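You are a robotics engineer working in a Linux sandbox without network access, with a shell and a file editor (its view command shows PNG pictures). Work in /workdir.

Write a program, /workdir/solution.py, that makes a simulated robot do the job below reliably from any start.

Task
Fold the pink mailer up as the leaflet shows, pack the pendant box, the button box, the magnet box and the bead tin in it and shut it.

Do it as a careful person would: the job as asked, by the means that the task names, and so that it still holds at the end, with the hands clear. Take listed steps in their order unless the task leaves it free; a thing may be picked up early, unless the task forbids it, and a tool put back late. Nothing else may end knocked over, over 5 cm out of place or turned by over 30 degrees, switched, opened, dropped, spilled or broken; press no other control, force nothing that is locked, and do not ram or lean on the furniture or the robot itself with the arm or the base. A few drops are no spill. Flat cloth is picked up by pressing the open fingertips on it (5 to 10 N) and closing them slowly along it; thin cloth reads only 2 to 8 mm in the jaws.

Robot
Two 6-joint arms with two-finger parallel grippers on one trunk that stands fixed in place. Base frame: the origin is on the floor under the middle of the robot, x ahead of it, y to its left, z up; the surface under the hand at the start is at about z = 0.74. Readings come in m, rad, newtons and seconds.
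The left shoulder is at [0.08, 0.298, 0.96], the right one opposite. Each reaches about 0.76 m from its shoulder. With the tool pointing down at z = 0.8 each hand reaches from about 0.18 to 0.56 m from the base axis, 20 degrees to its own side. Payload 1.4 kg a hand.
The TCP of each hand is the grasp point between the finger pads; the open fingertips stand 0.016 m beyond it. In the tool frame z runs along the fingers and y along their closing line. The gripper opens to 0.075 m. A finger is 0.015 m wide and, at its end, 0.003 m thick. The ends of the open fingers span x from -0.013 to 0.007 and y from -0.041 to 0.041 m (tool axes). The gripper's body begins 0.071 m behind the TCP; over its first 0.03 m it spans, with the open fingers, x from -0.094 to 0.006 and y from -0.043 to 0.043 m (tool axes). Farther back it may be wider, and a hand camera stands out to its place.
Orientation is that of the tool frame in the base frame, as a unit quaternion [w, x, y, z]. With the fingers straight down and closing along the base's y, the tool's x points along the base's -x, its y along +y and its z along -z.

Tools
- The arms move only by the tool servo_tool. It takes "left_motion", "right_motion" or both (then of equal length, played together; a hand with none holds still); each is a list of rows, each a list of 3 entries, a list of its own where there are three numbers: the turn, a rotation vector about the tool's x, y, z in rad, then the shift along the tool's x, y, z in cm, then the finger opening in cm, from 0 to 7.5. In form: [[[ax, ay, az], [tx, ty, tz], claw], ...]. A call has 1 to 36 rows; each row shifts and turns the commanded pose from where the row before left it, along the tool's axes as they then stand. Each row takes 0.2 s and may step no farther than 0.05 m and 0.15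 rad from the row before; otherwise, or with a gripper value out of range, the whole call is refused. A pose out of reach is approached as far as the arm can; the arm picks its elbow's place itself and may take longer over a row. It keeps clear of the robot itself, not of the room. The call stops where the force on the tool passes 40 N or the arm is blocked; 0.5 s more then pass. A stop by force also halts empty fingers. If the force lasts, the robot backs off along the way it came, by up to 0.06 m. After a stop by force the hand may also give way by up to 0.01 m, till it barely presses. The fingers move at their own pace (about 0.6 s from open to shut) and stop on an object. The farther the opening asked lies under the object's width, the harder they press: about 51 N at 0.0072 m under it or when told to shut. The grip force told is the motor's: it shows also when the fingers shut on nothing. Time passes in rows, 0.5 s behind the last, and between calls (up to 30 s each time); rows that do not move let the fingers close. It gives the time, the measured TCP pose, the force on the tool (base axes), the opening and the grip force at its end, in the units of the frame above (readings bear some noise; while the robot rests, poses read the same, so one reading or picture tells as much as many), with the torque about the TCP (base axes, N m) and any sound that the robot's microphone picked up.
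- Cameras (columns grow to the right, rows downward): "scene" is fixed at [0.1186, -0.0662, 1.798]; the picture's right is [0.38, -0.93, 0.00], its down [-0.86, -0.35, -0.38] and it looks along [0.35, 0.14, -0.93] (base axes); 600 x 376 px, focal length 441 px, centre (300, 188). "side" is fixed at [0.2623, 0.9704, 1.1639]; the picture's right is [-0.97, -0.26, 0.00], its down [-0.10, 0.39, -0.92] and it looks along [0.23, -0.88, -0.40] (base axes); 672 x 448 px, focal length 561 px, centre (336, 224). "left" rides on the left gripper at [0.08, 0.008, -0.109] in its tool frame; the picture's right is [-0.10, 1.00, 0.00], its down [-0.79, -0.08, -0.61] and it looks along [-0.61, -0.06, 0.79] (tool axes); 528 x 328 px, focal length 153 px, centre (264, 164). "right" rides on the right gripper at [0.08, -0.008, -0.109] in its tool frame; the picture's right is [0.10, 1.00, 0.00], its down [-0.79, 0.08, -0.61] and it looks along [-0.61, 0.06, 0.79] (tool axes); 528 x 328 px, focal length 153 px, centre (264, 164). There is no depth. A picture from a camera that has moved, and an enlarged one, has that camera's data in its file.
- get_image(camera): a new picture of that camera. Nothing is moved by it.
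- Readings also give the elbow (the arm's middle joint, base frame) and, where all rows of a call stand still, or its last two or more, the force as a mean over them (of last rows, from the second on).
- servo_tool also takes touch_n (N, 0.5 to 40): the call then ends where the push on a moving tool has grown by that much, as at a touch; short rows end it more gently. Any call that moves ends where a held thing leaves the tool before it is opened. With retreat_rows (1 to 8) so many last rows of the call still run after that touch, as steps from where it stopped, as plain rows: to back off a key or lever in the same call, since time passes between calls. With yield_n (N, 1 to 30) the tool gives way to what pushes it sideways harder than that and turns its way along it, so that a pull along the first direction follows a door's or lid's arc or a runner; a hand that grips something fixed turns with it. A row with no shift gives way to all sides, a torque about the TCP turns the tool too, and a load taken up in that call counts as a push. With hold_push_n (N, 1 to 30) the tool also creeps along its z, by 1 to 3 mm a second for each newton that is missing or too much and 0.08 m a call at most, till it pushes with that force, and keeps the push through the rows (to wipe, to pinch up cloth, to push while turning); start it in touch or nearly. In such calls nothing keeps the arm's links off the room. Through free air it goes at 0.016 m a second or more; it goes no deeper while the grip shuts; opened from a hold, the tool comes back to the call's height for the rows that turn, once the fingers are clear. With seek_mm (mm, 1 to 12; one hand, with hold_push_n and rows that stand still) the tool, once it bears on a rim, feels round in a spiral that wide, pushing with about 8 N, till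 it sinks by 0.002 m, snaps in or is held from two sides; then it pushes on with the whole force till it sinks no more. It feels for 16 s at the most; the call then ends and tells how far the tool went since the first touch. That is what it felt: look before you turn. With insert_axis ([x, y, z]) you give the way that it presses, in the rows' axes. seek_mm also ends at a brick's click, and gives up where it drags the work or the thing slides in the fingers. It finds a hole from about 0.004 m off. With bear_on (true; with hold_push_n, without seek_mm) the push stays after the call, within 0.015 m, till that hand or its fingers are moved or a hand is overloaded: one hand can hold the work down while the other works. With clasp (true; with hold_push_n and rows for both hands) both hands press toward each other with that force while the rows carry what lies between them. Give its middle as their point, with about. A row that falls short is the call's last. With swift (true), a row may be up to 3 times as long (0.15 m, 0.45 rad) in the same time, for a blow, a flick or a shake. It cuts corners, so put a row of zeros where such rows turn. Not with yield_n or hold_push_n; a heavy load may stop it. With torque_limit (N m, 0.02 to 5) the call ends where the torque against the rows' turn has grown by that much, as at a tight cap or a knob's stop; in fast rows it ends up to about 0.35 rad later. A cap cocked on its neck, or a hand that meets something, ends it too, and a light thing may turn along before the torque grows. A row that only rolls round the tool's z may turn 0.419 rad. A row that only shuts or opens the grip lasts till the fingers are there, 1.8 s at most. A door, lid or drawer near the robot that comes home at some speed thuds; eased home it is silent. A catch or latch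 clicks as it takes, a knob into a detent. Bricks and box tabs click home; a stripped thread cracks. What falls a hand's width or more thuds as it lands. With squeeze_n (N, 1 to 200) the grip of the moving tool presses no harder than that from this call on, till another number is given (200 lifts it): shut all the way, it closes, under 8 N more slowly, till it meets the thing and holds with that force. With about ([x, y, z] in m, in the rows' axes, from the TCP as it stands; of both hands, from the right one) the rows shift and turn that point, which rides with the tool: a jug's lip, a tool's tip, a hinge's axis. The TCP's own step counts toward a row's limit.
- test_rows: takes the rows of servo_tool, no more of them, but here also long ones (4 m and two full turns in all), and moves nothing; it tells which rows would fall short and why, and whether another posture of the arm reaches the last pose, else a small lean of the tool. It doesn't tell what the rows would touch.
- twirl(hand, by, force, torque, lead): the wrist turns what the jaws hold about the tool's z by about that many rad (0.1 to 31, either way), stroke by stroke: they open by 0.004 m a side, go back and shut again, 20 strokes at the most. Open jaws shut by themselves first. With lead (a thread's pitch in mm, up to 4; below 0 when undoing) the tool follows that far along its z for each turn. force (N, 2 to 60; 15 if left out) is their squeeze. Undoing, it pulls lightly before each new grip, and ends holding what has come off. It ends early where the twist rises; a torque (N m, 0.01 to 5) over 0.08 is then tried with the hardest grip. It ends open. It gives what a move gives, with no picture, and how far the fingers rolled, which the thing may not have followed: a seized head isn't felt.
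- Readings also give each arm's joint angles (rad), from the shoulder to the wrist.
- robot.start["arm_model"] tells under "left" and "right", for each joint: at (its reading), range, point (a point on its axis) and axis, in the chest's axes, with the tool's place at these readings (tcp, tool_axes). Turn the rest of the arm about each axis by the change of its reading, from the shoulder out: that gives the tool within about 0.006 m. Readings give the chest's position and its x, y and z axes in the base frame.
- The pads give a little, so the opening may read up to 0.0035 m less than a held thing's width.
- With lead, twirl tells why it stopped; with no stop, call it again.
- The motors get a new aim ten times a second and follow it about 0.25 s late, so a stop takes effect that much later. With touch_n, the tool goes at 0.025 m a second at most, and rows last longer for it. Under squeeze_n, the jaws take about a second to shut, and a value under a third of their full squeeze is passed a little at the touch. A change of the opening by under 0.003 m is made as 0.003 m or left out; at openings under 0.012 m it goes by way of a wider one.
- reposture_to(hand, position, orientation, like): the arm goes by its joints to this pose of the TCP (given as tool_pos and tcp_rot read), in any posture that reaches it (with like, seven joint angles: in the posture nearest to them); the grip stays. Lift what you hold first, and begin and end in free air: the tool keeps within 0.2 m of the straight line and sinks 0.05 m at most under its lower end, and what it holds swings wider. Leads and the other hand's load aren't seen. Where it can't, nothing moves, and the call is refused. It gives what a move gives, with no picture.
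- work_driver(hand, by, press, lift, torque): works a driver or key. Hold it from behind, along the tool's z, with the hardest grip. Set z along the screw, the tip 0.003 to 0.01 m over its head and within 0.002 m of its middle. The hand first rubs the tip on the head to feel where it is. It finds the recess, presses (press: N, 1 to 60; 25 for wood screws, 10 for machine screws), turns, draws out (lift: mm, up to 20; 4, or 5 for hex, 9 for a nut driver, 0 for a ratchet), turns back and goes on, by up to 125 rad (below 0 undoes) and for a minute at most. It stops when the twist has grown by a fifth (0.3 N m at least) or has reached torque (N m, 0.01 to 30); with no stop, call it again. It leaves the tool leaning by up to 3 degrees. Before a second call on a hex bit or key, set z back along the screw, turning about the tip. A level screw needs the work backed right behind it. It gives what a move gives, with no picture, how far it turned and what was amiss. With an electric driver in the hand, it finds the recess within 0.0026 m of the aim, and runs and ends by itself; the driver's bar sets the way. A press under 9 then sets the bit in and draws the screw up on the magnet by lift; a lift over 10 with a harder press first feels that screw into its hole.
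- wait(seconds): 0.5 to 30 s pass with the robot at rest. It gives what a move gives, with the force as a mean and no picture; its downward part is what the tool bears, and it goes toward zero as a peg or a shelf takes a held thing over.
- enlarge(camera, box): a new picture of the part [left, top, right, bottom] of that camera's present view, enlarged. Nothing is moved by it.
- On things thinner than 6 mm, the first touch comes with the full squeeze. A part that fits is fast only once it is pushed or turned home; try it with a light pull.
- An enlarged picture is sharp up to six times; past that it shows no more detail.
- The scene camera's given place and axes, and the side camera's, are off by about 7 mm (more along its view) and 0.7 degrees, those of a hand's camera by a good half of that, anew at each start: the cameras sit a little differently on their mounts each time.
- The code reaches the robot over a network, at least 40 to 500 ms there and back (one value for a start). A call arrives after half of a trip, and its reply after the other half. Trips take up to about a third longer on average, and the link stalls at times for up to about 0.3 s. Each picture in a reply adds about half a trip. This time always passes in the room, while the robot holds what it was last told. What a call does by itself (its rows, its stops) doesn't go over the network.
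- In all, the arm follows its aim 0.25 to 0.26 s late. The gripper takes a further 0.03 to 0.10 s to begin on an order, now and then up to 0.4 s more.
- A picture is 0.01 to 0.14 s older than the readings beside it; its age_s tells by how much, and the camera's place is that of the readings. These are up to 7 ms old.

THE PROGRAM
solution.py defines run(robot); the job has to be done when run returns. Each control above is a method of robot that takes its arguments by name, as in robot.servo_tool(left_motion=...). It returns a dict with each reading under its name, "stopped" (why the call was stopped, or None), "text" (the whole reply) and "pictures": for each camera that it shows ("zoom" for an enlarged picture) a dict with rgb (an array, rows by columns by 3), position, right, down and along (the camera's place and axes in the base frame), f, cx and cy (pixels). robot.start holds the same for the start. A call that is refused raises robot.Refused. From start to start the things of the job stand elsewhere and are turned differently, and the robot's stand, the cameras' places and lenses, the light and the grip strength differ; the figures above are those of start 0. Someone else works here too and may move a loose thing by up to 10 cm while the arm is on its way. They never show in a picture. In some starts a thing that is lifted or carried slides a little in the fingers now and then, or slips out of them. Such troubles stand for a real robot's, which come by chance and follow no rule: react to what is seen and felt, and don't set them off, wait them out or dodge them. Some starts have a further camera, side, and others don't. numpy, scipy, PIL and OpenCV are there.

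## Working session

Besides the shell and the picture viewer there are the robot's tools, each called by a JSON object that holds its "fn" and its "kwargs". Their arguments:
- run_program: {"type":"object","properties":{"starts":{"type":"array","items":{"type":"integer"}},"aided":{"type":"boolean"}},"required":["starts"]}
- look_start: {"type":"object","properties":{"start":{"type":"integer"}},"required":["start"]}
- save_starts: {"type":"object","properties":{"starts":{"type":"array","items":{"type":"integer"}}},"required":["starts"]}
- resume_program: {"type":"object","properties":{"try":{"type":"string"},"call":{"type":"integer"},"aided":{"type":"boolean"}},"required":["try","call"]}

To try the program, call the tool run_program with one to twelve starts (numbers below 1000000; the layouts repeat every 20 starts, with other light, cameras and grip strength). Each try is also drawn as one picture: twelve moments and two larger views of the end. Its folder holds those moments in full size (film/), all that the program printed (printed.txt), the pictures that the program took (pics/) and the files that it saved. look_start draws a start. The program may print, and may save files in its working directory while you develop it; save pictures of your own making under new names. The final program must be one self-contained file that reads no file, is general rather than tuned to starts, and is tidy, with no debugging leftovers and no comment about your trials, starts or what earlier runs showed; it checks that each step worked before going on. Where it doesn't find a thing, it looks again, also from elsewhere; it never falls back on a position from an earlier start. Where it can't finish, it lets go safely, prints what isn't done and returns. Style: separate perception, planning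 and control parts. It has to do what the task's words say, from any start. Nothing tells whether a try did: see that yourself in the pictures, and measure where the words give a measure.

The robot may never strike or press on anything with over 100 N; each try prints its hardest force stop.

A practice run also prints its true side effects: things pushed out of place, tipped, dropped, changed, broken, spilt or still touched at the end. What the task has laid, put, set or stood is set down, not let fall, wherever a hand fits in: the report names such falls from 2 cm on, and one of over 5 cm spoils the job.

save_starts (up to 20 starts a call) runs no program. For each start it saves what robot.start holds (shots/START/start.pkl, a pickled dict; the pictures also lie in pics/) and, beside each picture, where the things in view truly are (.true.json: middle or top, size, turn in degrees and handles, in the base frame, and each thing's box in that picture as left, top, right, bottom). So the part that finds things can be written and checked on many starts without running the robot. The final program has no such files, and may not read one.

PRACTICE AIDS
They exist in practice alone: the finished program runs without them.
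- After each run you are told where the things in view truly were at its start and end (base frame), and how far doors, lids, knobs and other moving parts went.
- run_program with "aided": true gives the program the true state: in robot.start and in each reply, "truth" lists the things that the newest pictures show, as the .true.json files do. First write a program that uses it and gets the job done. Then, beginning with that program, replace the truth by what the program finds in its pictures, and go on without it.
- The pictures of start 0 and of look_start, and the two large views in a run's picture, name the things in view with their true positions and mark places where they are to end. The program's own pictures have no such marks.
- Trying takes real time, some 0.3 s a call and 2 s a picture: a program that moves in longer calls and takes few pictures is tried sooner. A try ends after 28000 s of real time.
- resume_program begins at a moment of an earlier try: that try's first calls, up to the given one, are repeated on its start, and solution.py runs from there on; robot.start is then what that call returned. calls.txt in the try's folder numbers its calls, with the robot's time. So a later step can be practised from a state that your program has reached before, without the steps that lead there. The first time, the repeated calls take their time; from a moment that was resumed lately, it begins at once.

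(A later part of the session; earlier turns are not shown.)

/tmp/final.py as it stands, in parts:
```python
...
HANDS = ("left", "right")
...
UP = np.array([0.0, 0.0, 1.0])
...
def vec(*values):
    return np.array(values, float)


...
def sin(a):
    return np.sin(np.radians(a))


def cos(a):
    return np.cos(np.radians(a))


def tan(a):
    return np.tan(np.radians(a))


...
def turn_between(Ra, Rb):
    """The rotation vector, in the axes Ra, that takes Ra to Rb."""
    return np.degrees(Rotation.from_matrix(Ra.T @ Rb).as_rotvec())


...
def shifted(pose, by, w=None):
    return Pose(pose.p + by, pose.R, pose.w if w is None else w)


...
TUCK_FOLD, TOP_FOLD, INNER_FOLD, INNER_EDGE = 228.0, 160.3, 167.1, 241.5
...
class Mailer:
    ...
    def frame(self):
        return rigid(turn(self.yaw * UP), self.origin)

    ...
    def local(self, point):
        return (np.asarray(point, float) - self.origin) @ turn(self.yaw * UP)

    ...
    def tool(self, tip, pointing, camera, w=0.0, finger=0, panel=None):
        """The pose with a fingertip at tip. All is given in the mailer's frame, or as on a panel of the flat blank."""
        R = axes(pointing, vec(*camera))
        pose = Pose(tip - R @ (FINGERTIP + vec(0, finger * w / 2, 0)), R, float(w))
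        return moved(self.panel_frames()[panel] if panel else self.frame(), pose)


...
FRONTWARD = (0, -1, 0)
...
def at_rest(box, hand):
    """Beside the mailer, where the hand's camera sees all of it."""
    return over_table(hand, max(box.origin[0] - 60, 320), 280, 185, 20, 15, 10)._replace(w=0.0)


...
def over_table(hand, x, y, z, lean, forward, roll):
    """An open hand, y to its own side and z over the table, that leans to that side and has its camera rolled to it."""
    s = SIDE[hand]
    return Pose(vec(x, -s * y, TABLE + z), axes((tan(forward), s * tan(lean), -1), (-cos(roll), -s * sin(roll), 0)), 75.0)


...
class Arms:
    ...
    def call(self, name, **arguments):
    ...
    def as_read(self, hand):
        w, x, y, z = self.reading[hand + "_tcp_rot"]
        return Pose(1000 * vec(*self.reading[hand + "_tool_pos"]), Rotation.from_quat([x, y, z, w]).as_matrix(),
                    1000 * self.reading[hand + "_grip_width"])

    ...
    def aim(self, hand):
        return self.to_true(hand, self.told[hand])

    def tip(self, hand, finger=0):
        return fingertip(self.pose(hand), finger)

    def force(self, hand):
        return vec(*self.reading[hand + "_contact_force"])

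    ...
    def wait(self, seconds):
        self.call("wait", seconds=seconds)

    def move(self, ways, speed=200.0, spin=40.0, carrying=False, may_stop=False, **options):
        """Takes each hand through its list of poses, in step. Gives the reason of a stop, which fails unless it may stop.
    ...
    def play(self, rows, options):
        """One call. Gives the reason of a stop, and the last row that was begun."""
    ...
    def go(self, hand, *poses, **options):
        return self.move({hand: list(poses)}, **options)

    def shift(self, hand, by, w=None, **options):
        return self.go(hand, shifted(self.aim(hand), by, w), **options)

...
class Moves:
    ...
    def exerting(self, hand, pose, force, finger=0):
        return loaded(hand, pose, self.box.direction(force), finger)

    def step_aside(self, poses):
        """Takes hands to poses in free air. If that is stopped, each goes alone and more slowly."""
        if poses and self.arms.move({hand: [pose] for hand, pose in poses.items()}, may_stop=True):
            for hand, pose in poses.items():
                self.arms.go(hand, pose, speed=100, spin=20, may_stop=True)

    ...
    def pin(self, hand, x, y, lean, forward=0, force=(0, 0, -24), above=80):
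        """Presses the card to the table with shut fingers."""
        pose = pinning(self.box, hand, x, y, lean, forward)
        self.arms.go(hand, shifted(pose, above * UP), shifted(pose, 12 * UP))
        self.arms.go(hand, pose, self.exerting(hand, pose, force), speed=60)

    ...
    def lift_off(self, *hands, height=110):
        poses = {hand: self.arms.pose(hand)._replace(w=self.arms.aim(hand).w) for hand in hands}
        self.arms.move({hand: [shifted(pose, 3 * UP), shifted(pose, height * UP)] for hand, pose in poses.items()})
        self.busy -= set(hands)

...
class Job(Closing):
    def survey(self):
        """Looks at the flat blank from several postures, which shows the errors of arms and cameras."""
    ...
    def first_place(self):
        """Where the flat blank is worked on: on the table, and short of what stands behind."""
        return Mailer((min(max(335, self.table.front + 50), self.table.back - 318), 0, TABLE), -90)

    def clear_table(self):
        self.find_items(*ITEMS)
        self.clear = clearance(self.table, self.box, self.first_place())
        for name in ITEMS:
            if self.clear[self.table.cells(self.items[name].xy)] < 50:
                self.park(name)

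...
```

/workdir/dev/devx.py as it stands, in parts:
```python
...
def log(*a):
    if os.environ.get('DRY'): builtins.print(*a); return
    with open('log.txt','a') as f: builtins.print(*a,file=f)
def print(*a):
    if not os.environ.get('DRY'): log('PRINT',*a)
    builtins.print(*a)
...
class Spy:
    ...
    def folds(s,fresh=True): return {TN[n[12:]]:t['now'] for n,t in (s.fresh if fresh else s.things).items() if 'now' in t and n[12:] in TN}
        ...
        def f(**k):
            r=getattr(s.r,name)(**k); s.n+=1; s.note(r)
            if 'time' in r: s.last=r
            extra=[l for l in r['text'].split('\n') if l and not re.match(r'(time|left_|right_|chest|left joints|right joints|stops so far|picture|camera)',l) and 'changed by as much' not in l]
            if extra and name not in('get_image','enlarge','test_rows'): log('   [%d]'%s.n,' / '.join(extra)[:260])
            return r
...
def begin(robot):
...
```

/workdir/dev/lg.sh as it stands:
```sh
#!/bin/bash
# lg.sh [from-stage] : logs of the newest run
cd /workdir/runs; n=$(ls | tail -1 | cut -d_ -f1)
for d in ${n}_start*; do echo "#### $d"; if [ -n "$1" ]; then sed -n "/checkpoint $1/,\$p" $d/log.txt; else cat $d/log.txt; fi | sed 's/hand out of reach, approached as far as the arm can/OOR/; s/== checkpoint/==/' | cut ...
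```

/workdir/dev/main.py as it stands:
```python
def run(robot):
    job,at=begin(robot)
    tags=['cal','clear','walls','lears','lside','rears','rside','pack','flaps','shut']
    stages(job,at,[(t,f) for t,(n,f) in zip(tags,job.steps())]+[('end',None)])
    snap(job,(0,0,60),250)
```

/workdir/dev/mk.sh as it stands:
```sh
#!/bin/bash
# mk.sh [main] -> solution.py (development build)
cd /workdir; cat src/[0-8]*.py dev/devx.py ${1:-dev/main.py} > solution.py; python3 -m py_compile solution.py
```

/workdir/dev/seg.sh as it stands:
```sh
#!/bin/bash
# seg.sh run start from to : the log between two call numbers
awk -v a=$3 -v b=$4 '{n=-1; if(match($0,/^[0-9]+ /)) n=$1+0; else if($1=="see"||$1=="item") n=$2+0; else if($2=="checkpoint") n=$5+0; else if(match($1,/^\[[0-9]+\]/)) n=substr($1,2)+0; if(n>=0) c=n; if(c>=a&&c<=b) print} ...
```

View /workdir/pics/m.png

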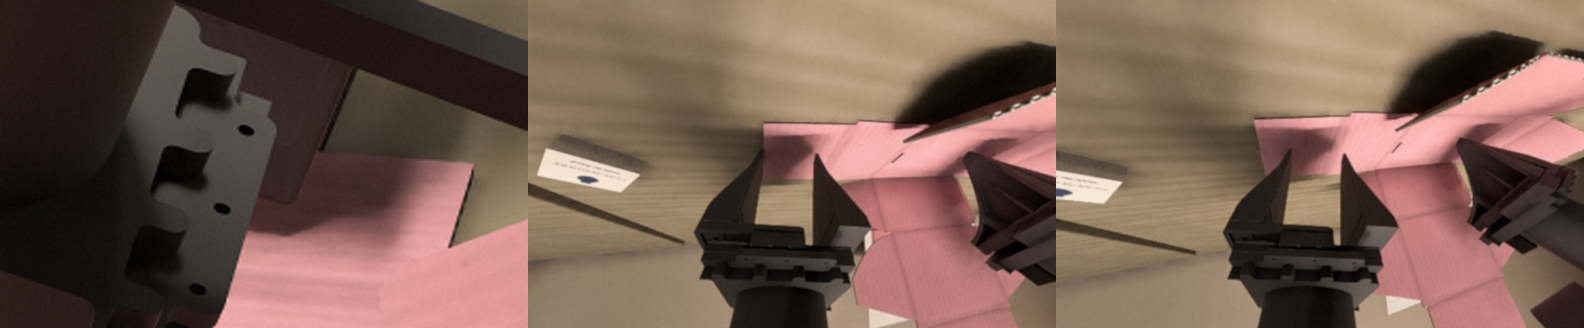

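```bash
cd /workdir && cp /tmp/60_bak.py src/60_fold.py && cat > dev/x5.py <<'EOF'
def run(robot):
    job,at=begin(robot); self=job; arms=job.arms
    hand='right'; s=1; finger=-1; w=50; radius=77.5; edge=INNER_EDGE-4
    self.pin("left", -15, -12, 18, 20, (4, 0, -26))
    first=True
    for push,lean0,forward,y in VARIANTS:
        def at(out, up, inward=0.0, upward=0.0, lean=lean0):
            pose = self.box.tool((s * out, y, up), (-s * tan(lean), tan(forward), -1), FRONTWARD, w, finger)
            return self.exerting(hand, pose, (-s * inward, 0, upward), finger)
        if first: arms.go(hand, at(INNER_EDGE + 10, 100)); first=False
        arms.go(hand, at(INNER_EDGE + 10, 20), at(INNER_EDGE + 10, 10))
        arms.go(hand, at(INNER_EDGE + 9, 0), at(INNER_EDGE + 9, 0, 0, -7), speed=50)
        table = self.box.local(arms.tip(hand, finger))[2]
        arms.go(hand, at(INNER_EDGE + 7, table, 2, -2), at(edge, table, 3, -3), at(edge, table, push, -4), speed=50)
        e=self.box.local(arms.tip(hand, finger)); f0=arms.force(hand)@self.box.frame()[:3,:3]
        def lifted(a):
            along, across = push, 1.8 * min(1, a / 20)
            return at(edge - radius + radius * cos(a), table + radius * sin(a), along * cos(a) + across * sin(a), across * cos(a) - along * sin(a), lean0-0.4*a)
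        arms.go(hand, at(edge, table, push, -2), *[lifted(a) for a in (2, 5, 10)], speed=70)
        p=self.box.local(arms.tip(hand, finger)); f=arms.force(hand)@self.box.frame()[:3,:3]; T=arms.robot.folds()
        log('push %d lean %d fwd %d y %d: table %.1f edge %.1f,%.1f F %.0f,%.0f -> %.0f,%.0f F %.0f'%(push,lean0,forward,y,table,e[0],e[2],f0[0],f0[2],p[0],p[2],f[0]),'HELD' if p[0]>228 else 'slip', '%.0f'%T.get('right inner',-1))
        arms.go(hand, at(INNER_EDGE + 10, 20))
    self.lift_off(*HANDS)
VARIANTS=[(8,12,16,-22),(4,12,16,-22),(14,12,16,-22),(8,20,16,-22),(4,20,16,-22),(8,28,16,-22),(8,6,16,-22),(8,12,8,-22),(8,12,0,-22),(8,20,8,-22),(8,12,16,-35),(8,12,24,-22),(8,20,0,-22)]
EOF
dev/mk.sh dev/x5.py
```

```text
(no output)
```

{"fn": "resume_program", "kwargs": {"try": "runs/061_start0", "call": 160, "aided": true}}

```text
start 0: the program crashed; ended at 272 s after 31 calls; force stops 1, the hardest at 40 N; side effects: order box is still touched; order box right inner is still touched; picture: runs/065_start0/film.png
truly, at the start (base frame, m): pink mailer middle [0.404, 0.18, 0.741], turned -75.0 degrees; pendant box middle [0.603, 0.42, 0.748], turned 7.0 degrees; pink mailer inside top [0.408, 0.181, 0.743], turned -75.0 degrees; button box middle [0.437, 0.498, 0.748], turned -37.0 degrees; magnet box middle [0.436, -0.228, 0.748], turned -112.0 degrees; bead tin middle [0.577, -0.066, 0.748], turned 3.0 degrees; pink mailer left front ear middle [0.291, 0.256, 0.741], turned to -0.0 degrees (shut 90.0, open 0.0); pink mailer left outer wall middle [0.371, 0.298, 0.741], turned to -0.0 degrees (shut 90.0, open 0.0); pink mailer left wall top middle [0.36, 0.338, 0.741], turned to 0.0 degrees (shut 90.0, open 0.0); pink mailer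 front wall middle [0.317, 0.156, 0.741], turned to -0.0 degrees (shut 90.0, open 0.0); pink mailer left inner wall middle [0.349, 0.377, 0.741], turned to 0.0 degrees (shut 90.0, open 0.0); pink mailer left back ear middle [0.462, 0.303, 0.741], turned to 0.0 degrees (shut 90.0, open 0.0); pink mailer back wall middle [0.491, 0.204, 0.741], turned to -0.0 degrees (shut 90.0, open 0.0); pink mailer right front ear middle [0.346, 0.057, 0.741], turned to -0.0 degrees (shut 90.0, open 0.0); pink mailer right outer wall middle [0.436, 0.062, 0.741], turned to -0.0 degrees (shut 90.0, open 0.0); pink mailer left lid wing middle [0.548, 0.324, 0.741], turned to 0.0 degrees (shut 90.0, open 0.0)
truly, at the end (base frame, m): pink mailer middle [0.436, -0.002, 0.741], turned -91.0 degrees; pendant box middle [0.603, 0.42, 0.748], turned 7.0 degrees; pink mailer inside top [0.44, -0.002, 0.743], turned -91.0 degrees; button box middle [0.437, 0.498, 0.748], turned -37.0 degrees; magnet box middle [0.441, -0.391, 0.748], turned -137.0 degrees; bead tin middle [0.336, -0.403, 0.748], turned -41.0 degrees; pink mailer right inner wall middle [0.432, -0.206, 0.743], turned to 0.9 degrees (shut 90.0, open 0.0); pink mailer right wall top middle [0.433, -0.166, 0.742], turned to 0.8 degrees (shut 90.0, open 0.0); pink mailer front wall middle [0.351, 0.0, 0.76], turned to 28.2 degrees (shut 90.0, open 0.0); pink mailer back wall middle [0.495, -0.003, 0.779], turned to 78.5 degrees (shut 90.0, open 0.0); pink mailer left outer wall middle [0.438, 0.12, 0.742], turned to 0.1 degrees (shut 90.0, open 0.0); pink mailer left front ear middle [0.354, 0.103, 0.759], turned to 1.2 degrees (shut 90.0, open 0.0); pink mailer right outer wall middle [0.433, -0.124, 0.741], turned to 0.0 degrees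 (shut 90.0, open 0.0); pink mailer left back ear middle [0.505, 0.098, 0.776], turned to -24.0 degrees (shut 90.0, open 0.0); pink mailer right front ear middle [0.354, -0.101, 0.767], turned to 24.8 degrees (shut 90.0, open 0.0); pink mailer left wall top middle [0.439, 0.162, 0.742], turned to 0.9 degrees (shut 90.0, open 0.0)
truly, parts that move: pink mailer left front ear turns from 90 (shut) to 0 (open) degrees: -0 at the start, -0 to 1.3 on the way, 1.2 at the end; pink mailer left outer wall turns from 90 (shut) to 0 (open) degrees: -0 at the start, -0 to 0.1 on the way, 0.1 at the end; pink mailer left wall top turns from 90 (shut) to 0 (open) degrees: 0 at the start, 0 to 0.9 on the way, 0.9 at the end; pink mailer front wall turns from 90 (shut) to 0 (open) degrees: -0 at the start, -0 to 28.3 on the way, 28.2 at the end; pink mailer left inner wall turns from 90 (shut) to 0 (open) degrees: 0 at the start, 0 to 35.5 on the way, 35.5 at the end; pink mailer left back ear turns from 90 (shut) to 0 (open) degrees: 0 at the start, -24 to 0 on the way, -24 at the end; pink mailer back wall turns from 90 (shut) to 0 (open) degrees: -0 at the start, -0 to 78.5 on the way, 78.5 at the end; pink mailer right front ear turns from 90 (shut) to 0 (open) degrees: -0 at the start, -0 to 24.8 on the way, 24.8 at the end
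Traceback (most recent call last):
  File "solution.py", line 2162, in run
    arms.go(hand, at(INNER_EDGE + 7, table, 2, -2), at(edge, table, 3, -3), at(edge, table, push, -4), speed=50)
    ~~~~~~~^^^^^^^^^^^^^^^^^^^^^^^^^^^^^^^^^^^^^^^^^^^^^^^^^^^^^^^^^^^^^^^^^^^^^^^^^^^^^^^^^^^^^^^^^^^^^^^^^^^^^
  File "solution.py", line 1217, in go
    return self.move({hand: list(poses)}, **options)
           ~~~~~~~~~^^^^^^^^^^^^^^^^^^^^^^^^^^^^^^^^
  File "solution.py", line 1188, in move
    raise Failure("a move was stopped: " + stopped)
<run_path>.Failure: a move was stopped: stopped in row 6 (right hand): the force on the tool passed its limit at 40 N (the readings are from after the stop); the commanded pose is now the measured one
```

```bash
cd /workdir && dev/lg.sh
```

```text
#### 065_start0
resumed at walls-creaseside160 160
162 t236 pin |l -19,-20,-3 lag -21,-29,-21 F -5,1,28 | FW=28 BW=78 RFE=25
push 8 lean 12 fwd 16 y -22: table -0.9 edge 241.5,-0.8 F 10,7 -> 213,13 F 1 slip 0
push 4 lean 12 fwd 16 y -22: table -1.1 edge 247.3,-1.3 F 7,8 -> 225,13 F 0 slip 0
push 14 lean 12 fwd 16 y -22: table -0.8 edge 237.1,-0.7 F 14,6 -> 197,16 F -0 slip 1
push 8 lean 20 fwd 16 y -22: table -0.2 edge 241.3,0.0 F 11,9 -> 215,16 F -1 slip 0
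push 4 lean 20 fwd 16 y -22: table -0.4 edge 248.5,-0.8 F 8,14 -> 240,11 F 5 HELD 3
   [191] stopped in row 6 (right hand): the force on the tool passed its limit at 40 N (the readings are from after the stop); the commanded pose is now the measured one
```

```bash
cd /workdir && sed -i 's/^VARIANTS=.*/VARIANTS=[(8,6,16,-22),(8,0,16,-22),(8,12,8,-22),(8,12,0,-22),(8,6,8,-22),(8,6,0,-22),(8,0,0,-22),(8,12,16,-35),(8,12,24,-22),(5,6,8,-22),(12,6,8,-22),(8,16,8,-22),(8,12,16,0)]/; s/at(edge, table, push, -4), speed=50)/at(edge, table, push, -4), speed=50, may_stop=True)/' dev/x5.py && dev/mk.sh dev/x5.py
```

```text
(no output)
```

{"fn": "resume_program", "kwargs": {"try": "runs/061_start0", "call": 160, "aided": true}}

```text
start 0: the program ran to its end; ended at 320 s after 69 calls; force stops 0; side effects: none; picture: runs/066_start0/film.png
truly, at the start (base frame, m): pink mailer middle [0.404, 0.18, 0.741], turned -75.0 degrees; pendant box middle [0.603, 0.42, 0.748], turned 7.0 degrees; pink mailer inside top [0.408, 0.181, 0.743], turned -75.0 degrees; button box middle [0.437, 0.498, 0.748], turned -37.0 degrees; magnet box middle [0.436, -0.228, 0.748], turned -112.0 degrees; bead tin middle [0.577, -0.066, 0.748], turned 3.0 degrees; pink mailer left front ear middle [0.291, 0.256, 0.741], turned to -0.0 degrees (shut 90.0, open 0.0); pink mailer left outer wall middle [0.371, 0.298, 0.741], turned to -0.0 degrees (shut 90.0, open 0.0); pink mailer left wall top middle [0.36, 0.338, 0.741], turned to 0.0 degrees (shut 90.0, open 0.0); pink mailer front wall middle [0.317, 0.156, 0.741], turned to -0.0 degrees (shut 90.0, open 0.0); pink mailer left inner wall middle [0.349, 0.377, 0.741], turned to 0.0 degrees (shut 90.0, open 0.0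); pink mailer left back ear middle [0.462, 0.303, 0.741], turned to 0.0 degrees (shut 90.0, open 0.0); pink mailer back wall middle [0.491, 0.204, 0.741], turned to -0.0 degrees (shut 90.0, open 0.0); pink mailer right front ear middle [0.346, 0.057, 0.741], turned to -0.0 degrees (shut 90.0, open 0.0); pink mailer right outer wall middle [0.436, 0.062, 0.741], turned to -0.0 degrees (shut 90.0, open 0.0); pink mailer left lid wing middle [0.548, 0.324, 0.741], turned to 0.0 degrees (shut 90.0, open 0.0)
truly, at the end (base frame, m): pink mailer middle [0.435, -0.002, 0.741], turned -91.0 degrees; pendant box middle [0.603, 0.42, 0.748], turned 7.0 degrees; pink mailer inside top [0.439, -0.002, 0.743], turned -91.0 degrees; button box middle [0.437, 0.498, 0.748], turned -37.0 degrees; magnet box middle [0.441, -0.391, 0.748], turned -137.0 degrees; bead tin middle [0.336, -0.403, 0.748], turned -41.0 degrees; pink mailer lid middle [0.512, -0.003, 0.866], turned to 0.4 degrees (shut 90.0, open 0.0); pink mailer back wall middle [0.494, -0.003, 0.779], turned to 78.5 degrees (shut 90.0, open 0.0); pink mailer front wall middle [0.35, 0.0, 0.76], turned to 28.2 degrees (shut 90.0, open 0.0); pink mailer left lid wing middle [0.513, 0.097, 0.865], turned to 0.9 degrees (shut 90.0, open 0.0); pink mailer left front ear middle [0.353, 0.103, 0.759], turned to 1.2 degrees (shut 90.0, open 0.0); pink mailer left back ear middle [0.505, 0.098, 0.776], turned to -24.0 degrees (shut 90.0, open 0.0); pink mailer right inner wall middle [0.432, -0.206, 0.743], turned to 0.7 degrees (shut 90.0, open 0.0); pink mailer right lid wing middle [0.51, -0.103, 0.865], turned to -1.0 degrees (shut 90.0, open 0.0); pink mailer tuck flap middle [0.528, -0.003, 0.949], turned to 0.5 degrees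 (shut 90.0, open 0.0); pink mailer left outer wall middle [0.437, 0.12, 0.742], turned to 0.1 degrees (shut 90.0, open 0.0)
truly, parts that move: pink mailer left front ear turns from 90 (shut) to 0 (open) degrees: -0 at the start, -0 to 1.3 on the way, 1.2 at the end; pink mailer left outer wall turns from 90 (shut) to 0 (open) degrees: -0 at the start, -0 to 0.1 on the way, 0.1 at the end; pink mailer left wall top turns from 90 (shut) to 0 (open) degrees: 0 at the start, 0 to 0.9 on the way, 0.8 at the end; pink mailer front wall turns from 90 (shut) to 0 (open) degrees: -0 at the start, -0 to 28.3 on the way, 28.2 at the end; pink mailer left inner wall turns from 90 (shut) to 0 (open) degrees: 0 at the start, 0 to 35.5 on the way, 35.5 at the end; pink mailer left back ear turns from 90 (shut) to 0 (open) degrees: 0 at the start, -24 to 0 on the way, -24 at the end; pink mailer back wall turns from 90 (shut) to 0 (open) degrees: -0 at the start, -0 to 78.5 on the way, 78.5 at the end; pink mailer right front ear turns from 90 (shut) to 0 (open) degrees: -0 at the start, -0 to 24.8 on the way, 24.7 at the end
```

```bash
cd /workdir && dev/lg.sh
```

```text
#### 066_start0
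resumed at walls-creaseside160 160
162 t236 pin |l -19,-20,-3 lag -21,-29,-21 F -5,1,28 | FW=28 BW=78 RFE=25
push 8 lean 6 fwd 16 y -22: table -1.2 edge 238.7,-1.1 F 9,5 -> 214,12 F 1 slip 1
push 8 lean 0 fwd 16 y -22: table 0.6 edge 224.9,1.2 F 4,5 -> 210,13 F 1 slip 0
push 8 lean 12 fwd 8 y -22: table -0.2 edge 241.8,-0.1 F 9,6 -> 213,14 F -0 slip 0
push 8 lean 12 fwd 0 y -22: table 0.2 edge 242.1,0.6 F 10,5 -> 241,13 F 8 HELD 4
push 8 lean 6 fwd 8 y -22: table -1.0 edge 242.1,-0.5 F 12,7 -> 241,12 F 10 HELD 5
push 8 lean 6 fwd 0 y -22: table -0.1 edge 242.1,-0.1 F 10,3 -> 241,13 F 10 HELD 5
push 8 lean 0 fwd 0 y -22: table 1.4 edge 229.2,2.2 F 4,6 -> 210,11 F 0 slip 0
push 8 lean 12 fwd 16 y -35: table -1.0 edge 239.3,-0.7 F 8,3 -> 214,14 F 1 slip 0
push 8 lean 12 fwd 24 y -22: table -1.5 edge 243.5,-1.8 F 9,12 -> 238,10 F 9 HELD 4
push 5 lean 6 fwd 8 y -22: table -0.8 edge 243.5,-0.8 F 8,6 -> 243,12 F 6 HELD 5
push 12 lean 6 fwd 8 y -22: table -0.9 edge 240.9,-0.1 F 15,6 -> 240,13 F 13 HELD 6
push 8 lean 16 fwd 8 y -22: table -0.1 edge 242.0,0.2 F 11,10 -> 242,11 F 9 HELD 4
push 8 lean 12 fwd 16 y 0: table -0.7 edge 242.0,-1.0 F 10,8 -> 241,11 F 10 HELD 4
```

```bash
cd /workdir && cat > dev/lags.py <<'EOF'
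import re,glob,sys,numpy as np
for d in sorted(sum([glob.glob('runs/%s_start*'%r) for r in sys.argv[1:]],[]),key=lambda d:int(d.split('start')[1])):
    o=d[5:]
    for h in 'lr':
        rows=[]
        for l in open(d+'/log.txt'):
            m=re.search(r'\|%s (\S+) lag (\S+) F (\S+)'%h,l)
            if m:
                p,lag,F=[np.array(g.split(','),float) for g in m.groups()]
                if np.abs(F).max()<=2: rows.append(np.r_[lag,F,p])
        r=np.array(rows)
        if len(r): z=r[:,2]+r[:,5]/2.3; o+='  %s n%2d lag %5.1f %5.1f %5.1f sd %.1f %.1f %.1f z+F %5.1f sd %.1f'%(h,len(r),*r[:,:3].mean(0),*r[:,:3].std(0),z.mean(),z.std())
    print(o)
EOF
python3 dev/lags.py 060 061 063
```

```text
061_start0  l n14 lag   1.9  -0.2  -0.9 sd 2.7 0.8 1.5 z+F  -0.6 sd 1.4  r n28 lag  -0.1  -1.5   0.1 sd 1.6 1.4 1.5 z+F   0.1 sd 1.4
061_start1  l n60 lag   0.2   0.2   1.3 sd 2.0 1.6 2.0 z+F   1.4 sd 1.9  r n54 lag  -1.6  -1.3  -0.6 sd 2.9 3.8 2.5 z+F  -0.5 sd 2.4
060_start2  l n46 lag   1.0  -2.0  -0.8 sd 2.7 2.5 2.3 z+F  -0.6 sd 2.2  r n51 lag  -0.6  -0.9   0.2 sd 2.4 3.1 2.1 z+F   0.5 sd 2.1
060_start3  l n31 lag  -0.2  -1.8   0.2 sd 2.9 2.6 3.2 z+F   0.4 sd 3.0  r n29 lag  -0.2  -2.9  -0.4 sd 2.4 4.7 1.6 z+F  -0.3 sd 1.5
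061_start4  l n47 lag   2.7  -0.5   0.0 sd 2.8 2.0 2.1 z+F   0.1 sd 1.8  r n67 lag   0.1  -0.8   0.1 sd 3.0 3.8 2.1 z+F   0.3 sd 2.0
061_start5  l n54 lag   0.2   0.1   1.2 sd 2.0 2.0 2.1 z+F   1.4 sd 2.0  r n50 lag  -0.7  -2.4   0.4 sd 2.6 3.9 2.6 z+F   0.7 sd 2.4
060_start6  l n54 lag   1.4  -1.1   0.8 sd 2.4 1.9 2.0 z+F   1.0 sd 1.8  r n54 lag  -0.1  -3.2  -0.4 sd 4.0 3.8 2.7 z+F  -0.2 sd 2.5
061_start7  l n61 lag   0.8  -0.1   0.6 sd 2.3 1.8 1.8 z+F   0.8 sd 1.7  r n59 lag  -0.8  -1.6   0.3 sd 2.4 3.6 1.9 z+F   0.5 sd 1.8
061_start8  l n57 lag   1.9  -0.9   1.2 sd 2.9 2.0 2.3 z+F   1.3 sd 2.2  r n58 lag  -0.4  -0.2  -0.0 sd 3.0 4.4 2.7 z+F   0.1 sd 2.5
060_start10  l n56 lag   0.4   0.7   0.7 sd 2.3 1.5 2.1 z+F   0.8 sd 1.9  r n54 lag  -0.7  -0.6   0.2 sd 2.6 3.0 2.3 z+F   0.5 sd 2.2
060_start11  l n56 lag  -0.3   1.5   0.2 sd 2.4 2.2 1.7 z+F   0.3 sd 1.6  r n59 lag   1.0  -0.1  -0.2 sd 4.1 4.0 2.9 z+F   0.1 sd 2.6
060_start16  l n53 lag   0.6  -0.3  -0.1 sd 2.3 1.6 1.9 z+F   0.0 sd 1.9  r n50 lag   0.5  -1.0   0.1 sd 2.7 3.8 2.3 z+F   0.2 sd 2.3
063_start32  l n27 lag   0.0   1.1  -4.9 sd 1.4 1.2 0.9 z+F  -4.9 sd 1.0  r n 6 lag   0.2   1.7   0.0 sd 1.1 0.5 0.6 z+F   0.4 sd 0.4
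```

```bash
cd /workdir && dev/seg.sh 063 32 0 60 220 | grep -v "item\| see"; sed -n 1,30p runs/063_start32/calls.txt | head -5
```

```text
== checkpoint cal
== checkpoint clear
table 168.0 660.0
33 t32 down |r 313,-8,4 lag 1,1,0 F -1,0,6 w75 | 
34 t34 closed on 50 |r 315,-9,4 lag -1,2,1 F -1,-1,6 w50 | 
36 t37 brought |r 456,-104,12 lag -1,2,-1 F 0,0,2 w50 | 
37 t38 brought |r 457,-104,4 lag -1,2,0 F 1,2,0 w50 | 
47 t50 down |r 240,-169,4 lag 0,2,0 F -1,0,2 w74 | 
48 t52 closed on 48 |r 240,-169,3 lag 0,2,1 F 1,-1,0 w47 | 
50 t55 brought |r 425,-203,11 lag 1,1,0 F -1,1,1 w47 | 
51 t57 brought |r 424,-204,3 lag 2,1,0 F 1,0,0 w47 | 
== checkpoint walls
== creaseside53
59 t67 slide down |l -112,69,5 lag 0,2,-4 F -1,0,0 |r 139,17,6 lag 4,0,-6 F 0,-1,5 | 
60 t68 slid |l -106,74,5 lag 5,5,-4 F -1,-2,2 |r 135,23,4 lag 19,-25,-10 F -3,5,9 |box -7,3,1 +3 t0 | 
1 1.9 s servo_tool
2 2.1 s get_image
3 2.7 s enlarge
4 3.0 s get_image
5 3.3 s get_image
```

```bash
cd /workdir && cat > dev/x6.py <<'EOF'
def run(robot):
    job,at=begin(robot); a=job.arms
    def show(tag):
        o=tag
        for h in HANDS:
            p=a.as_read(h); t=a.told[h]
            o+=' |%s lag %s rot %s F %s M %s'%(h[0],t.p-p.p,p.R@turn_between(p.R,t.R),a.force(h),100*vec(*a.reading[h+'_moment']))
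        log(o)
    show('start'); a.wait(1); show('wait')
    r=a.call('test_rows',left_motion=[[[0,0,0],[0,0,1],7.5]]); log(r['text'])
    S=((330, 300, 170, 5, 0, 0),(330, 300, 40, 5, 0, 0),(330, 300, 170, 5, 0, 0),(420, 250, 90, 35, 10, 0),(330, 300, 170, 5, 0, 0))
    for st in S:
        job.step_aside({h:over_table(h,*st) for h in HANDS}); show('st')
    for h in HANDS:
        p=over_table(h,330,300,200,5,0,0); x,y,z,w=Rotation.from_matrix(p.R).as_quat()
        r=a.call('reposture_to',hand=h,position=(p.p/1000).tolist(),orientation=[w,x,y,z]); a.told[h]=p; show('repost')
    for st in S:
        job.step_aside({h:over_table(h,*st) for h in HANDS}); show('st')
EOF
dev/mk.sh dev/x6.py
```

```text
(no output)
```

{"fn": "run_program", "kwargs": {"starts": [32], "aided": true}}

```text
start 32: the program ran to its end; ended at 19 s after 14 calls; force stops 0; side effects: none; picture: runs/067_start32/film.png
truly, at the start (base frame, m): pink mailer middle [0.329, 0.074, 0.741], turned -65.0 degrees; pendant box middle [0.312, 0.4, 0.748], turned 89.0 degrees; pink mailer inside top [0.333, 0.075, 0.743], turned -65.0 degrees; button box middle [0.467, 0.423, 0.748], turned -103.0 degrees; magnet box middle [0.45, -0.215, 0.748], turned 64.0 degrees; bead tin middle [0.278, -0.217, 0.748], turned 68.0 degrees; pink mailer right front ear middle [0.292, -0.057, 0.741], turned to -0.0 degrees (shut 90.0, open 0.0); pink mailer left back ear middle [0.367, 0.204, 0.741], turned to 0.0 degrees (shut 90.0, open 0.0); pink mailer left outer wall middle [0.278, 0.184, 0.741], turned to -0.0 degrees (shut 90.0, open 0.0); pink mailer right outer wall middle [0.38, -0.037, 0.741], turned to -0.0 degrees (shut 90.0, open 0.0); pink mailer right wall top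 middle [0.398, -0.075, 0.741], turned to 0.0 degrees (shut 90.0, open 0.0); pink mailer left wall top middle [0.261, 0.222, 0.741], turned to 0.0 degrees (shut 90.0, open 0.0); pink mailer right inner wall middle [0.415, -0.112, 0.741], turned to 0.0 degrees (shut 90.0, open 0.0); pink mailer left inner wall middle [0.244, 0.26, 0.741], turned to 0.0 degrees (shut 90.0, open 0.0); pink mailer left lid wing middle [0.448, 0.239, 0.741], turned to 0.0 degrees (shut 90.0, open 0.0); pink mailer back wall middle [0.411, 0.111, 0.741], turned to -0.0 degrees (shut 90.0, open 0.0)
truly, at the end (base frame, m): pink mailer middle [0.329, 0.074, 0.741], turned -65.0 degrees; pendant box middle [0.312, 0.4, 0.748], turned 89.0 degrees; pink mailer inside top [0.333, 0.075, 0.743], turned -65.0 degrees; button box middle [0.467, 0.423, 0.748], turned -103.0 degrees; magnet box middle [0.45, -0.215, 0.748], turned 64.0 degrees; bead tin middle [0.278, -0.217, 0.748], turned 68.0 degrees; pink mailer left inner wall middle [0.244, 0.26, 0.741], turned to 0.0 degrees (shut 90.0, open 0.0); pink mailer left back ear middle [0.367, 0.204, 0.741], turned to 0.0 degrees (shut 90.0, open 0.0); pink mailer left wall top middle [0.261, 0.222, 0.741], turned to 0.0 degrees (shut 90.0, open 0.0); pink mailer left outer wall middle [0.278, 0.184, 0.741], turned to -0.0 degrees (shut 90.0, open 0.0); pink mailer left lid wing middle [0.448, 0.239, 0.741], turned to 0.0 degrees (shut 90.0, open 0.0); pink mailer right inner wall middle [0.415, -0.112, 0.741], turned to 0.0 degrees (shut 90.0, open 0.0); pink mailer back wall middle [0.411, 0.111, 0.741], turned to -0.0 degrees (shut 90.0, open 0.0); pink mailer left front ear middle [0.206, 0.13, 0.741], turned to -0.0 degrees (shut 90.0,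 open 0.0); pink mailer lid middle [0.491, 0.148, 0.741], turned to -0.0 degrees (shut 90.0, open 0.0); pink mailer right wall top middle [0.398, -0.075, 0.741], turned to 0.0 degrees (shut 90.0, open 0.0)
truly, parts that move: pink mailer right front ear turns from 90 (shut) to 0 (open) degrees: -0 at the start, -0 to -0 on the way, -0 at the end; pink mailer left back ear turns from 90 (shut) to 0 (open) degrees: 0 at the start, 0 to 0 on the way, 0 at the end; pink mailer left outer wall turns from 90 (shut) to 0 (open) degrees: -0 at the start, -0 to -0 on the way, -0 at the end; pink mailer right outer wall turns from 90 (shut) to 0 (open) degrees: -0 at the start, -0 to -0 on the way, -0 at the end; pink mailer right wall top turns from 90 (shut) to 0 (open) degrees: 0 at the start, 0 to 0 on the way, 0 at the end; pink mailer left wall top turns from 90 (shut) to 0 (open) degrees: 0 at the start, 0 to 0 on the way, 0 at the end; pink mailer right inner wall turns from 90 (shut) to 0 (open) degrees: 0 at the start, 0 to 0 on the way, 0 at the end; pink mailer left inner wall turns from 90 (shut) to 0 (open) degrees: 0 at the start, 0 to 0 on the way, 0 at the end
```

```bash
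cd /workdir && dev/lg.sh
```

```text
#### 067_start32
start |l lag [0. 0. 0.] rot [0. 0. 0.] F [ 0.  -0.5 -0.5] M [ 0. -2. -2.] |r lag [0. 0. 0.] rot [0. 0. 0.] F [-0.1 -0.6 -0.6] M [-2.  0.  2.]
wait |l lag [0.1 0.  0. ] rot [0. 0. 0.] F [ 0.   0.1 -0.3] M [ 1. -3. -3.] |r lag [ 0.1 -0.2  0. ] rot [0. 0. 0.] F [-0.3 -0.3  0.1] M [ 2. -2.  1.]
every row is in reach
st |l lag [-0.2  0.  -0.9] rot [ 0.  -0.  -0.3] F [ 2.2 -1.6  0.4] M [3. 1. 0.] |r lag [-0.3  1.1 -1.7] rot [ 0.3 -0.  -0. ] F [-2.7  1.1 -0.9] M [-3.  0. -4.]
st |l lag [-1.1  1.1  1.2] rot [ 0.   0.2 -0.1] F [0.6 0.5 1.3] M [2. 1. 0.] |r lag [ 0.1  0.7 -0.7] rot [ 0.3  0.  -0.1] F [0.5 0.1 1.7] M [ 0.  0. -5.]
st |l lag [1.9 0.4 2.7] rot [ 0.  -0.1 -0.2] F [-0.9 -0.3 -1.6] M [ 3.  0. -1.] |r lag [ 1.3 -2.6  0.9] rot [ 0.3 -0.1 -0.3] F [-0.2 -1.2 -0.8] M [-2. -7.  4.]
st |l lag [1.7 0.  0.4] rot [-0.1 -0.1 -0. ] F [-2.3 -1.3 -0.2] M [7. 0. 0.] |r lag [ 1.3 -1.1  0.2] rot [0.1 0.2 0. ] F [-0.2  0.2  0.4] M [1. 3. 1.]
st |l lag [ 2.1 -0.8  0.9] rot [0. 0. 0.] F [1.2 0.3 0.1] M [-3.  0.  1.] |r lag [ 2.5 -1.6  0.3] rot [-0.  -0.2  0.1] F [ 2.  -0.5  0.1] M [ 0. -4.  3.]
repost |l lag [ 0.2 -0.6  0.6] rot [0. 0. 0.] F [-3.  -0.3 -1.2] M [-1.  1.  5.] |r lag [ 2.4 -1.7  0.4] rot [-0.2 -0.2 -0. ] F [1.1 0.1 0.2] M [-4.  2.  1.]
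repost |l lag [-0.2 -0.4  0.4] rot [ 0.   0.1 -0. ] F [-0.3  0.4  0.4] M [-1. -1.  3.] |r lag [-0.4 -0.3  0.4] rot [-0.2 -0.4  0.2] F [-1.4  0.2 -1.2] M [ 0. -1.  0.]
st |l lag [-1.4 -0.9 -0.5] rot [ 0.   0.2 -0.1] F [ 0.  -0.5  1. ] M [-2.  2. -2.] |r lag [ 1.1 -0.1 -0.8] rot [-0.  -0.1  0.3] F [-0.5  0.6 -0.2] M [-1.  1. -1.]
st |l lag [ 0.4  0.3 -0.4] rot [ 0.   0.2 -0.1] F [-0.8  0.6  0.2] M [3. 1. 1.] |r lag [1.  0.3 1.6] rot [-0.  -0.1  0.2] F [-0.1 -0.5  0.8] M [-2.  3. -1.]
st |l lag [ 1.2  1.6 -0.5] rot [ 0.  -0.1 -0.1] F [ 0.7 -0.3 -0.2] M [-1. -5. -4.] |r lag [ 0.7 -0.5  2.6] rot [-0.  -0.2  0.2] F [-0.2  0.6 -1.3] M [ 0. -3. -3.]
st |l lag [0.2 0.9 1.6] rot [-0.1 -0.1  0.1] F [-2.7 -0.1  0.3] M [ 5. -1.  1.] |r lag [ 2.4 -0.4  0.5] rot [ 0.2 -0.  -0.1] F [-0.8  1.  -0.2] M [ 0. -1.  6.]
st |l lag [-1.8  1.9  0.4] rot [-0.1  0.   0.3] F [ 2.   0.1 -0.1] M [-2. -3. -3.] |r lag [-0.1 -2.2  3.1] rot [-0.2  0.2 -0.2] F [-1.1 -0.5  0. ] M [ 5. -3.  0.]
```

```bash
cd /workdir && grep -rh "changed by as much" runs/*/log.txt runs/*/printed.txt 2>/dev/null | head -3 | cut -c1-400; grep -h "^   \[" runs/06[01]_*/log.txt | sed 's/^   \[[0-9]*\] //; s/[0-9.]\+/N/g' | sort | uniq -c | sort -rn | head -20 | cut -c1-260
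```

```text
([0, 0, -4], {'touch_n': 4}) 21.8 [0.314, 0.5197, 0.7566] [0.11 0.11 0.  ] [0.2, -0.2, 0.9] [0.0, -0.02, 0.01] 0.0 stopped in row 6 (left hand): the force on the tool changed by as much as was asked; the commanded pose now lies on the row's line, as far along as the tool got
stopped in row 6 (left hand): the force on the tool changed by as much as was asked; the commanded pose now lies on the row's line, as far along as the tool got
  [5] ["stopped in row 2 (right hand): the force on the tool changed by as much as was asked; the commanded pose now lies on the row's line, as far along as the tool got"]
     20 heard: click
     18 stopped in row N (left hand): the held thing left the tool; the commanded pose is now the measured one
     14 stopped in row N (right hand): the held thing left the tool; the commanded pose is now the measured one
      5 stopped in row N (left hand): the force on the tool passed its limit at N N (the readings are from after the stop); the commanded pose is now the measured one
      3 left hand out of reach, approached as far as the arm can: row N (row N: the arm would meet the other arm; short by N m and N rad) / the left forearm leant on something, up to N N
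      1 the right forearm leant on something, up to N N
      1 the left forearm leant on something, up to N N
      1 stopped in row N (right hand): the arm was blocked; the commanded pose is now the measured one
      1 right hand out of reach, approached as far as the arm can: row N (row N: the arm would meet the other arm; short by N m and N rad) / the left forearm leant on something, up to N N
      1 right hand out of reach, approached as far as the arm can: row N (row N: the arm would meet the other arm; short by N m and N rad)
```

```bash
cd /workdir && cat > dev/x6.py <<'EOF'
def run(robot):
    job,at=begin(robot); a=job.arms; play=a.play
    def p2(rows,options):
        r=play(rows,options); o='%d %s %s'%(a.robot.n,''.join(h[0] for h in rows[0]),(r[0] or '')[:30])
        for h in HANDS:
            p=a.as_read(h); t=a.told[h]
            o+=' |%s %s lag %s rot %s'%(h[0],p.p.round().astype(int),t.p-p.p,p.R@turn_between(p.R,t.R))
        log(o); return r
    a.play=p2
    job.survey(); job.clear_table()
    job.step_aside({hand: at_rest(job.first_place(), hand) for hand in HANDS})
    job.step_aside({h:over_table(h,330,300,40,5,0,0) for h in HANDS})
    job.step_aside({h:over_table(h,330,140,30,15,0,0) for h in HANDS})
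EOF
dev/mk.sh dev/x6.py
```

```text
(no output)
```

{"fn": "run_program", "kwargs": {"starts": [32], "aided": true}}

```text
start 32: the program ran to its end; ended at 64 s after 55 calls; force stops 0; side effects: none; picture: runs/068_start32/film.png
truly, at the start (base frame, m): pink mailer middle [0.329, 0.074, 0.741], turned -65.0 degrees; pendant box middle [0.312, 0.4, 0.748], turned 89.0 degrees; pink mailer inside top [0.333, 0.075, 0.743], turned -65.0 degrees; button box middle [0.467, 0.423, 0.748], turned -103.0 degrees; magnet box middle [0.45, -0.215, 0.748], turned 64.0 degrees; bead tin middle [0.278, -0.217, 0.748], turned 68.0 degrees; pink mailer right front ear middle [0.292, -0.057, 0.741], turned to -0.0 degrees (shut 90.0, open 0.0); pink mailer left back ear middle [0.367, 0.204, 0.741], turned to 0.0 degrees (shut 90.0, open 0.0); pink mailer left outer wall middle [0.278, 0.184, 0.741], turned to -0.0 degrees (shut 90.0, open 0.0); pink mailer right outer wall middle [0.38, -0.037, 0.741], turned to -0.0 degrees (shut 90.0, open 0.0); pink mailer right wall top middle [0.398, -0.075, 0.741], turned to 0.0 degrees (shut 90.0, open 0.0); pink mailer left wall top middle [0.261, 0.222, 0.741], turned to 0.0 degrees (shut 90.0, open 0.0); pink mailer right inner wall middle [0.415, -0.112, 0.741], turned to 0.0 degrees (shut 90.0, open 0.0); pink mailer left inner wall middle [0.244, 0.26, 0.741], turned to 0.0 degrees (shut 90.0, open 0.0); pink mailer left lid wing middle [0.448, 0.239, 0.741], turned to 0.0 degrees (shut 90.0, open 0.0); pink mailer back wall middle [0.411, 0.111, 0.741], turned to -0.0 degrees (shut 90.0, open 0.0)
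truly, at the end (base frame, m): pink mailer middle [0.329, 0.074, 0.741], turned -65.0 degrees; pendant box middle [0.312, 0.4, 0.748], turned 89.0 degrees; pink mailer inside top [0.333, 0.075, 0.743], turned -65.0 degrees; button box middle [0.467, 0.423, 0.748], turned -103.0 degrees; magnet box middle [0.427, -0.386, 0.748], turned 41.0 degrees; bead tin middle [0.324, -0.4, 0.748], turned 33.0 degrees; pink mailer left outer wall middle [0.278, 0.184, 0.741], turned to -0.0 degrees (shut 90.0, open 0.0); pink mailer left back ear middle [0.367, 0.204, 0.741], turned to 0.0 degrees (shut 90.0, open 0.0); pink mailer right front ear middle [0.292, -0.057, 0.741], turned to -0.0 degrees (shut 90.0, open 0.0); pink mailer back wall middle [0.411, 0.111, 0.741], turned to -0.0 degrees (shut 90.0, open 0.0); pink mailer left wall top middle [0.261, 0.222, 0.741], turned to 0.0 degrees (shut 90.0, open 0.0); pink mailer right inner wall middle [0.415, -0.112, 0.741], turned to 0.0 degrees (shut 90.0, open 0.0); pink mailer right wall top middle [0.398, -0.075, 0.741], turned to 0.0 degrees (shut 90.0, open 0.0); pink mailer left front ear middle [0.206, 0.13, 0.741], turned to -0.0 degrees (shut 90.0, open 0.0); pink mailer right outer wall middle [0.38, -0.037, 0.741], turned to -0.0 degrees (shut 90.0, open 0.0); pink mailer front wall middle [0.248, 0.036, 0.741], turned to -0.0 degrees (shut 90.0, open 0.0)
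truly, parts that move: pink mailer right front ear turns from 90 (shut) to 0 (open) degrees: -0 at the start, -0 to -0 on the way, -0 at the end; pink mailer left back ear turns from 90 (shut) to 0 (open) degrees: 0 at the start, 0 to 0 on the way, 0 at the end; pink mailer left outer wall turns from 90 (shut) to 0 (open) degrees: -0 at the start, -0 to -0 on the way, -0 at the end; pink mailer right outer wall turns from 90 (shut) to 0 (open) degrees: -0 at the start, -0 to -0 on the way, -0 at the end; pink mailer right wall top turns from 90 (shut) to 0 (open) degrees: 0 at the start, 0 to 0 on the way, 0 at the end; pink mailer left wall top turns from 90 (shut) to 0 (open) degrees: 0 at the start, 0 to 0 on the way, 0 at the end; pink mailer right inner wall turns from 90 (shut) to 0 (open) degrees: 0 at the start, 0 to 0 on the way, 0 at the end; pink mailer left inner wall turns from 90 (shut) to 0 (open) degrees: 0 at the start, 0 to 0 on the way, 0 at the end
```

```bash
cd /workdir && dev/lg.sh | grep "rot\|\[[0-9]*\] " | tr -s ' ' | cut -c1-175
```

```text
1 lr |l [330 301 911] lag [ 0. -0.9 -0.8] rot [ 0. -0.1 -0.2] |r [ 330 -301 911] lag [-0.5 1.4 -1.4] rot [ 0.3 -0. 0.1]
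6 lr |l [417 255 823] lag [0.3 0.6 2.3] rot [-0. -0.1 -0.2] |r [ 407 -252 832] lag [ 1.6 1.4 -2. ] rot [ 0.2 -0. -0.1]
10 lr |l [295 133 849] lag [ 0.6 -0.1 -0.3] rot [ 0.2 -0.3 -0. ] |r [ 291 -137 843] lag [ 1.2 -1.8 1.5] rot [-0.2 -0.1 0.2]
14 lr |l [444 129 858] lag [ 0.1 -1.1 0.4] rot [ 0. 0.1 -0.4] |r [ 441 -134 854] lag [1.7 0.2 2. ] rot [ 0.3 -0.1 0.3]
18 lr |l [314 201 810] lag [ 0.8 -0.2 -0.6] rot [0. 0.2 0. ] |r [ 309 -203 807] lag [ 1.3 -0.7 1.3] rot [ 0. -0.3 0. ]
22 lr |l [224 506 944] lag [ 0.6 0.5 -3.9] rot [-0.1 0. -0.1] |r [ 223 -500 940] lag [ 2.6 0.2 -2.4] rot [-0. -0. 0.1]
29 r |l [225 506 944] lag [ 0.3 0.4 -4.1] rot [-0.2 0. -0.1] |r [ 444 -216 803] lag [-1.2 0. 0.8] rot [-0. -0.1 -0.3]
31 r |l [225 506 944] lag [ 0.2 0.4 -4.1] rot [-0.2 0. -0.1] |r [ 444 -216 774] lag [ 1.4 -0. 1.2] rot [-0. -0.1 -0.2]
32 r |l [225 506 944] lag [ 0.2 0.4 -4.1] rot [-0.2 0. -0.1] |r [ 446 -217 775] lag [1. 0.6 1.5] rot [-0. -0. -0.2]
33 r |l [225 506 944] lag [ 0.2 0.4 -4.1] rot [-0.2 0. -0.1] |r [ 446 -217 754] lag [1.4 0.4 0.9] rot [ 0.1 -0.2 -0.3]
34 r |l [225 506 944] lag [ 0.2 0.3 -4.1] rot [-0.2 0. -0.1] |r [ 446 -218 754] lag [1.4 1.2 1.3] rot [ 0.3 -0.3 -0.1]
36 r |l [225 506 944] lag [ 0.2 0.3 -4.1] rot [-0.2 0. -0.1] |r [ 422 -382 762] lag [ 2.4 2.1 -0. ] rot [-0.1 -0.3 -0.1]
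37 r stopped in row 3 (right hand): |l [225 507 944] lag [ 0.1 0.2 -4.1] rot [-0.2 0. -0.2] |r [ 423 -382 754] lag [ 1.9 2.2 -0. ] rot [ 0.2 -0.5 -0. ]
38 r |l [225 507 944] lag [ 0.1 0.2 -4.1] rot [-0.2 0. -0.2] |r [ 423 -383 754] lag [-0.1 0.4 -0.1] rot [0.1 0.2 0.1]
39 r |l [225 507 944] lag [ 0.1 0.2 -4.1] rot [-0.2 0. -0.2] |r [ 424 -382 855] lag [-0. -0.4 0.1] rot [-0.1 0.1 -0. ]
41 r |l [225 507 944] lag [ 0.2 0.2 -4.1] rot [-0.2 0. -0.2] |r [ 348 -233 807] lag [ 1.1 1.3 -1.9] rot [-0.1 -0.3 0.4]
43 r |l [225 507 944] lag [ 0.2 0.2 -4.1] rot [-0.2 0. -0.2] |r [ 348 -232 779] lag [ 1.5 0.3 -1.7] rot [-0.1 -0.3 0.1]
44 r |l [225 507 944] lag [ 0.2 0.2 -4.1] rot [-0.2 0. -0.2] |r [ 348 -233 776] lag [ 2.6 0.9 -0.7] rot [-0.1 -0.4 0.2]
45 r |l [225 507 944] lag [ 0.1 0.2 -4.1] rot [-0.2 0. -0.2] |r [ 350 -232 776] lag [2. 0.7 0.5] rot [-0.1 -0.3 0.1]
46 r |l [225 507 944] lag [ 0.2 0.2 -4.1] rot [-0.2 0. -0.2] |r [ 350 -232 754] lag [ 2. 1.1 -0.4] rot [-0.2 -0.3 0.2]
47 r |l [225 507 944] lag [ 0.2 0.2 -4.1] rot [-0.2 0. -0.2] |r [ 350 -231 754] lag [ 2. 0.3 -0.4] rot [-0. -0.3 0.1]
49 r |l [225 507 944] lag [ 0.1 0.2 -4.1] rot [-0.2 0. -0.1] |r [ 321 -397 764] lag [ 1.1 -0.6 -0.9] rot [-0.1 -0.3 0.2]
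50 r stopped in row 3 (right hand): |l [225 507 944] lag [ 0.2 0.2 -4.1] rot [-0.2 0. -0.2] |r [ 319 -397 754] lag [ 2.5 -0.2 -0. ] rot [-0. -0.6 0.3]
51 r |l [225 507 944] lag [ 0.1 0.2 -4.1] rot [-0.2 0. -0.1] |r [ 320 -395 755] lag [-0.6 -2. -0.2] rot [-0.6 0.2 0. ]
52 r |l [225 507 944] lag [ 0.1 0.2 -4.1] rot [-0.2 0. -0.1] |r [ 320 -397 854] lag [-0.6 -0.9 1.5] rot [-0.2 -0.2 0.1]
53 lr |l [312 284 930] lag [ 2.2 -1.1 -6.1] rot [-0.3 -0.1 0.1] |r [ 311 -282 924] lag [ 0.4 -0.2 0.9] rot [0. 0.1 0.1]
54 lr |l [324 304 784] lag [ 1.2 -2.1 -6.3] rot [-0.1 -0. -0.2] |r [ 321 -303 779] lag [-1.1 0.4 0.3] rot [-0.2 -0. 0.1]
55 lr |l [324 143 770] lag [-0.7 -3.6 -3.1] rot [-0.4 0.2 -0.1] |r [ 320 -147 768] lag [-0.9 1.4 1.8] rot [-0.1 0. -0. ]
```

```bash
cd /workdir && cat > dev/x6.py <<'EOF'
def run(robot):
    job,at=begin(robot); a=job.arms
    def show(tag):
        o=tag
        for h in HANDS:
            p=a.as_read(h); t=a.told[h]
            o+=' |%s z %.1f lag %s F %s'%(h[0],p.p[2],t.p-p.p,a.force(h))
        log(o)
    job.step_aside({h:over_table(h,400,300,60,5,0,0)._replace(w=0) for h in HANDS}); show('over')
    a.shift('left',-50*UP,speed=40); show('left down')
    r=a.shift('right',-60*UP,touch_n=5,may_stop=True); show('right touch')
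    a.wait(1); show('wait')
    a.move({h:[shifted(a.aim(h),50*UP)] for h in HANDS}); show('up')
    a.move({h:[shifted(a.aim(h),(20,0,20))] for h in HANDS}); show('up')
    for h in HANDS:
        p=a.told[h]; x,y,z,w=Rotation.from_matrix(p.R).as_quat(); t=a.reading['time']
        r=a.call('reposture_to',hand=h,position=(p.p/1000).tolist(),orientation=[w,x,y,z],like=a.reading[h+'_joint angles']); show('repost %.1f s'%(a.reading['time']-t))
    a.move({h:[shifted(a.aim(h),(20,0,20))] for h in HANDS}); show('up')
EOF
dev/mk.sh dev/x6.py
```

```text
(no output)
```

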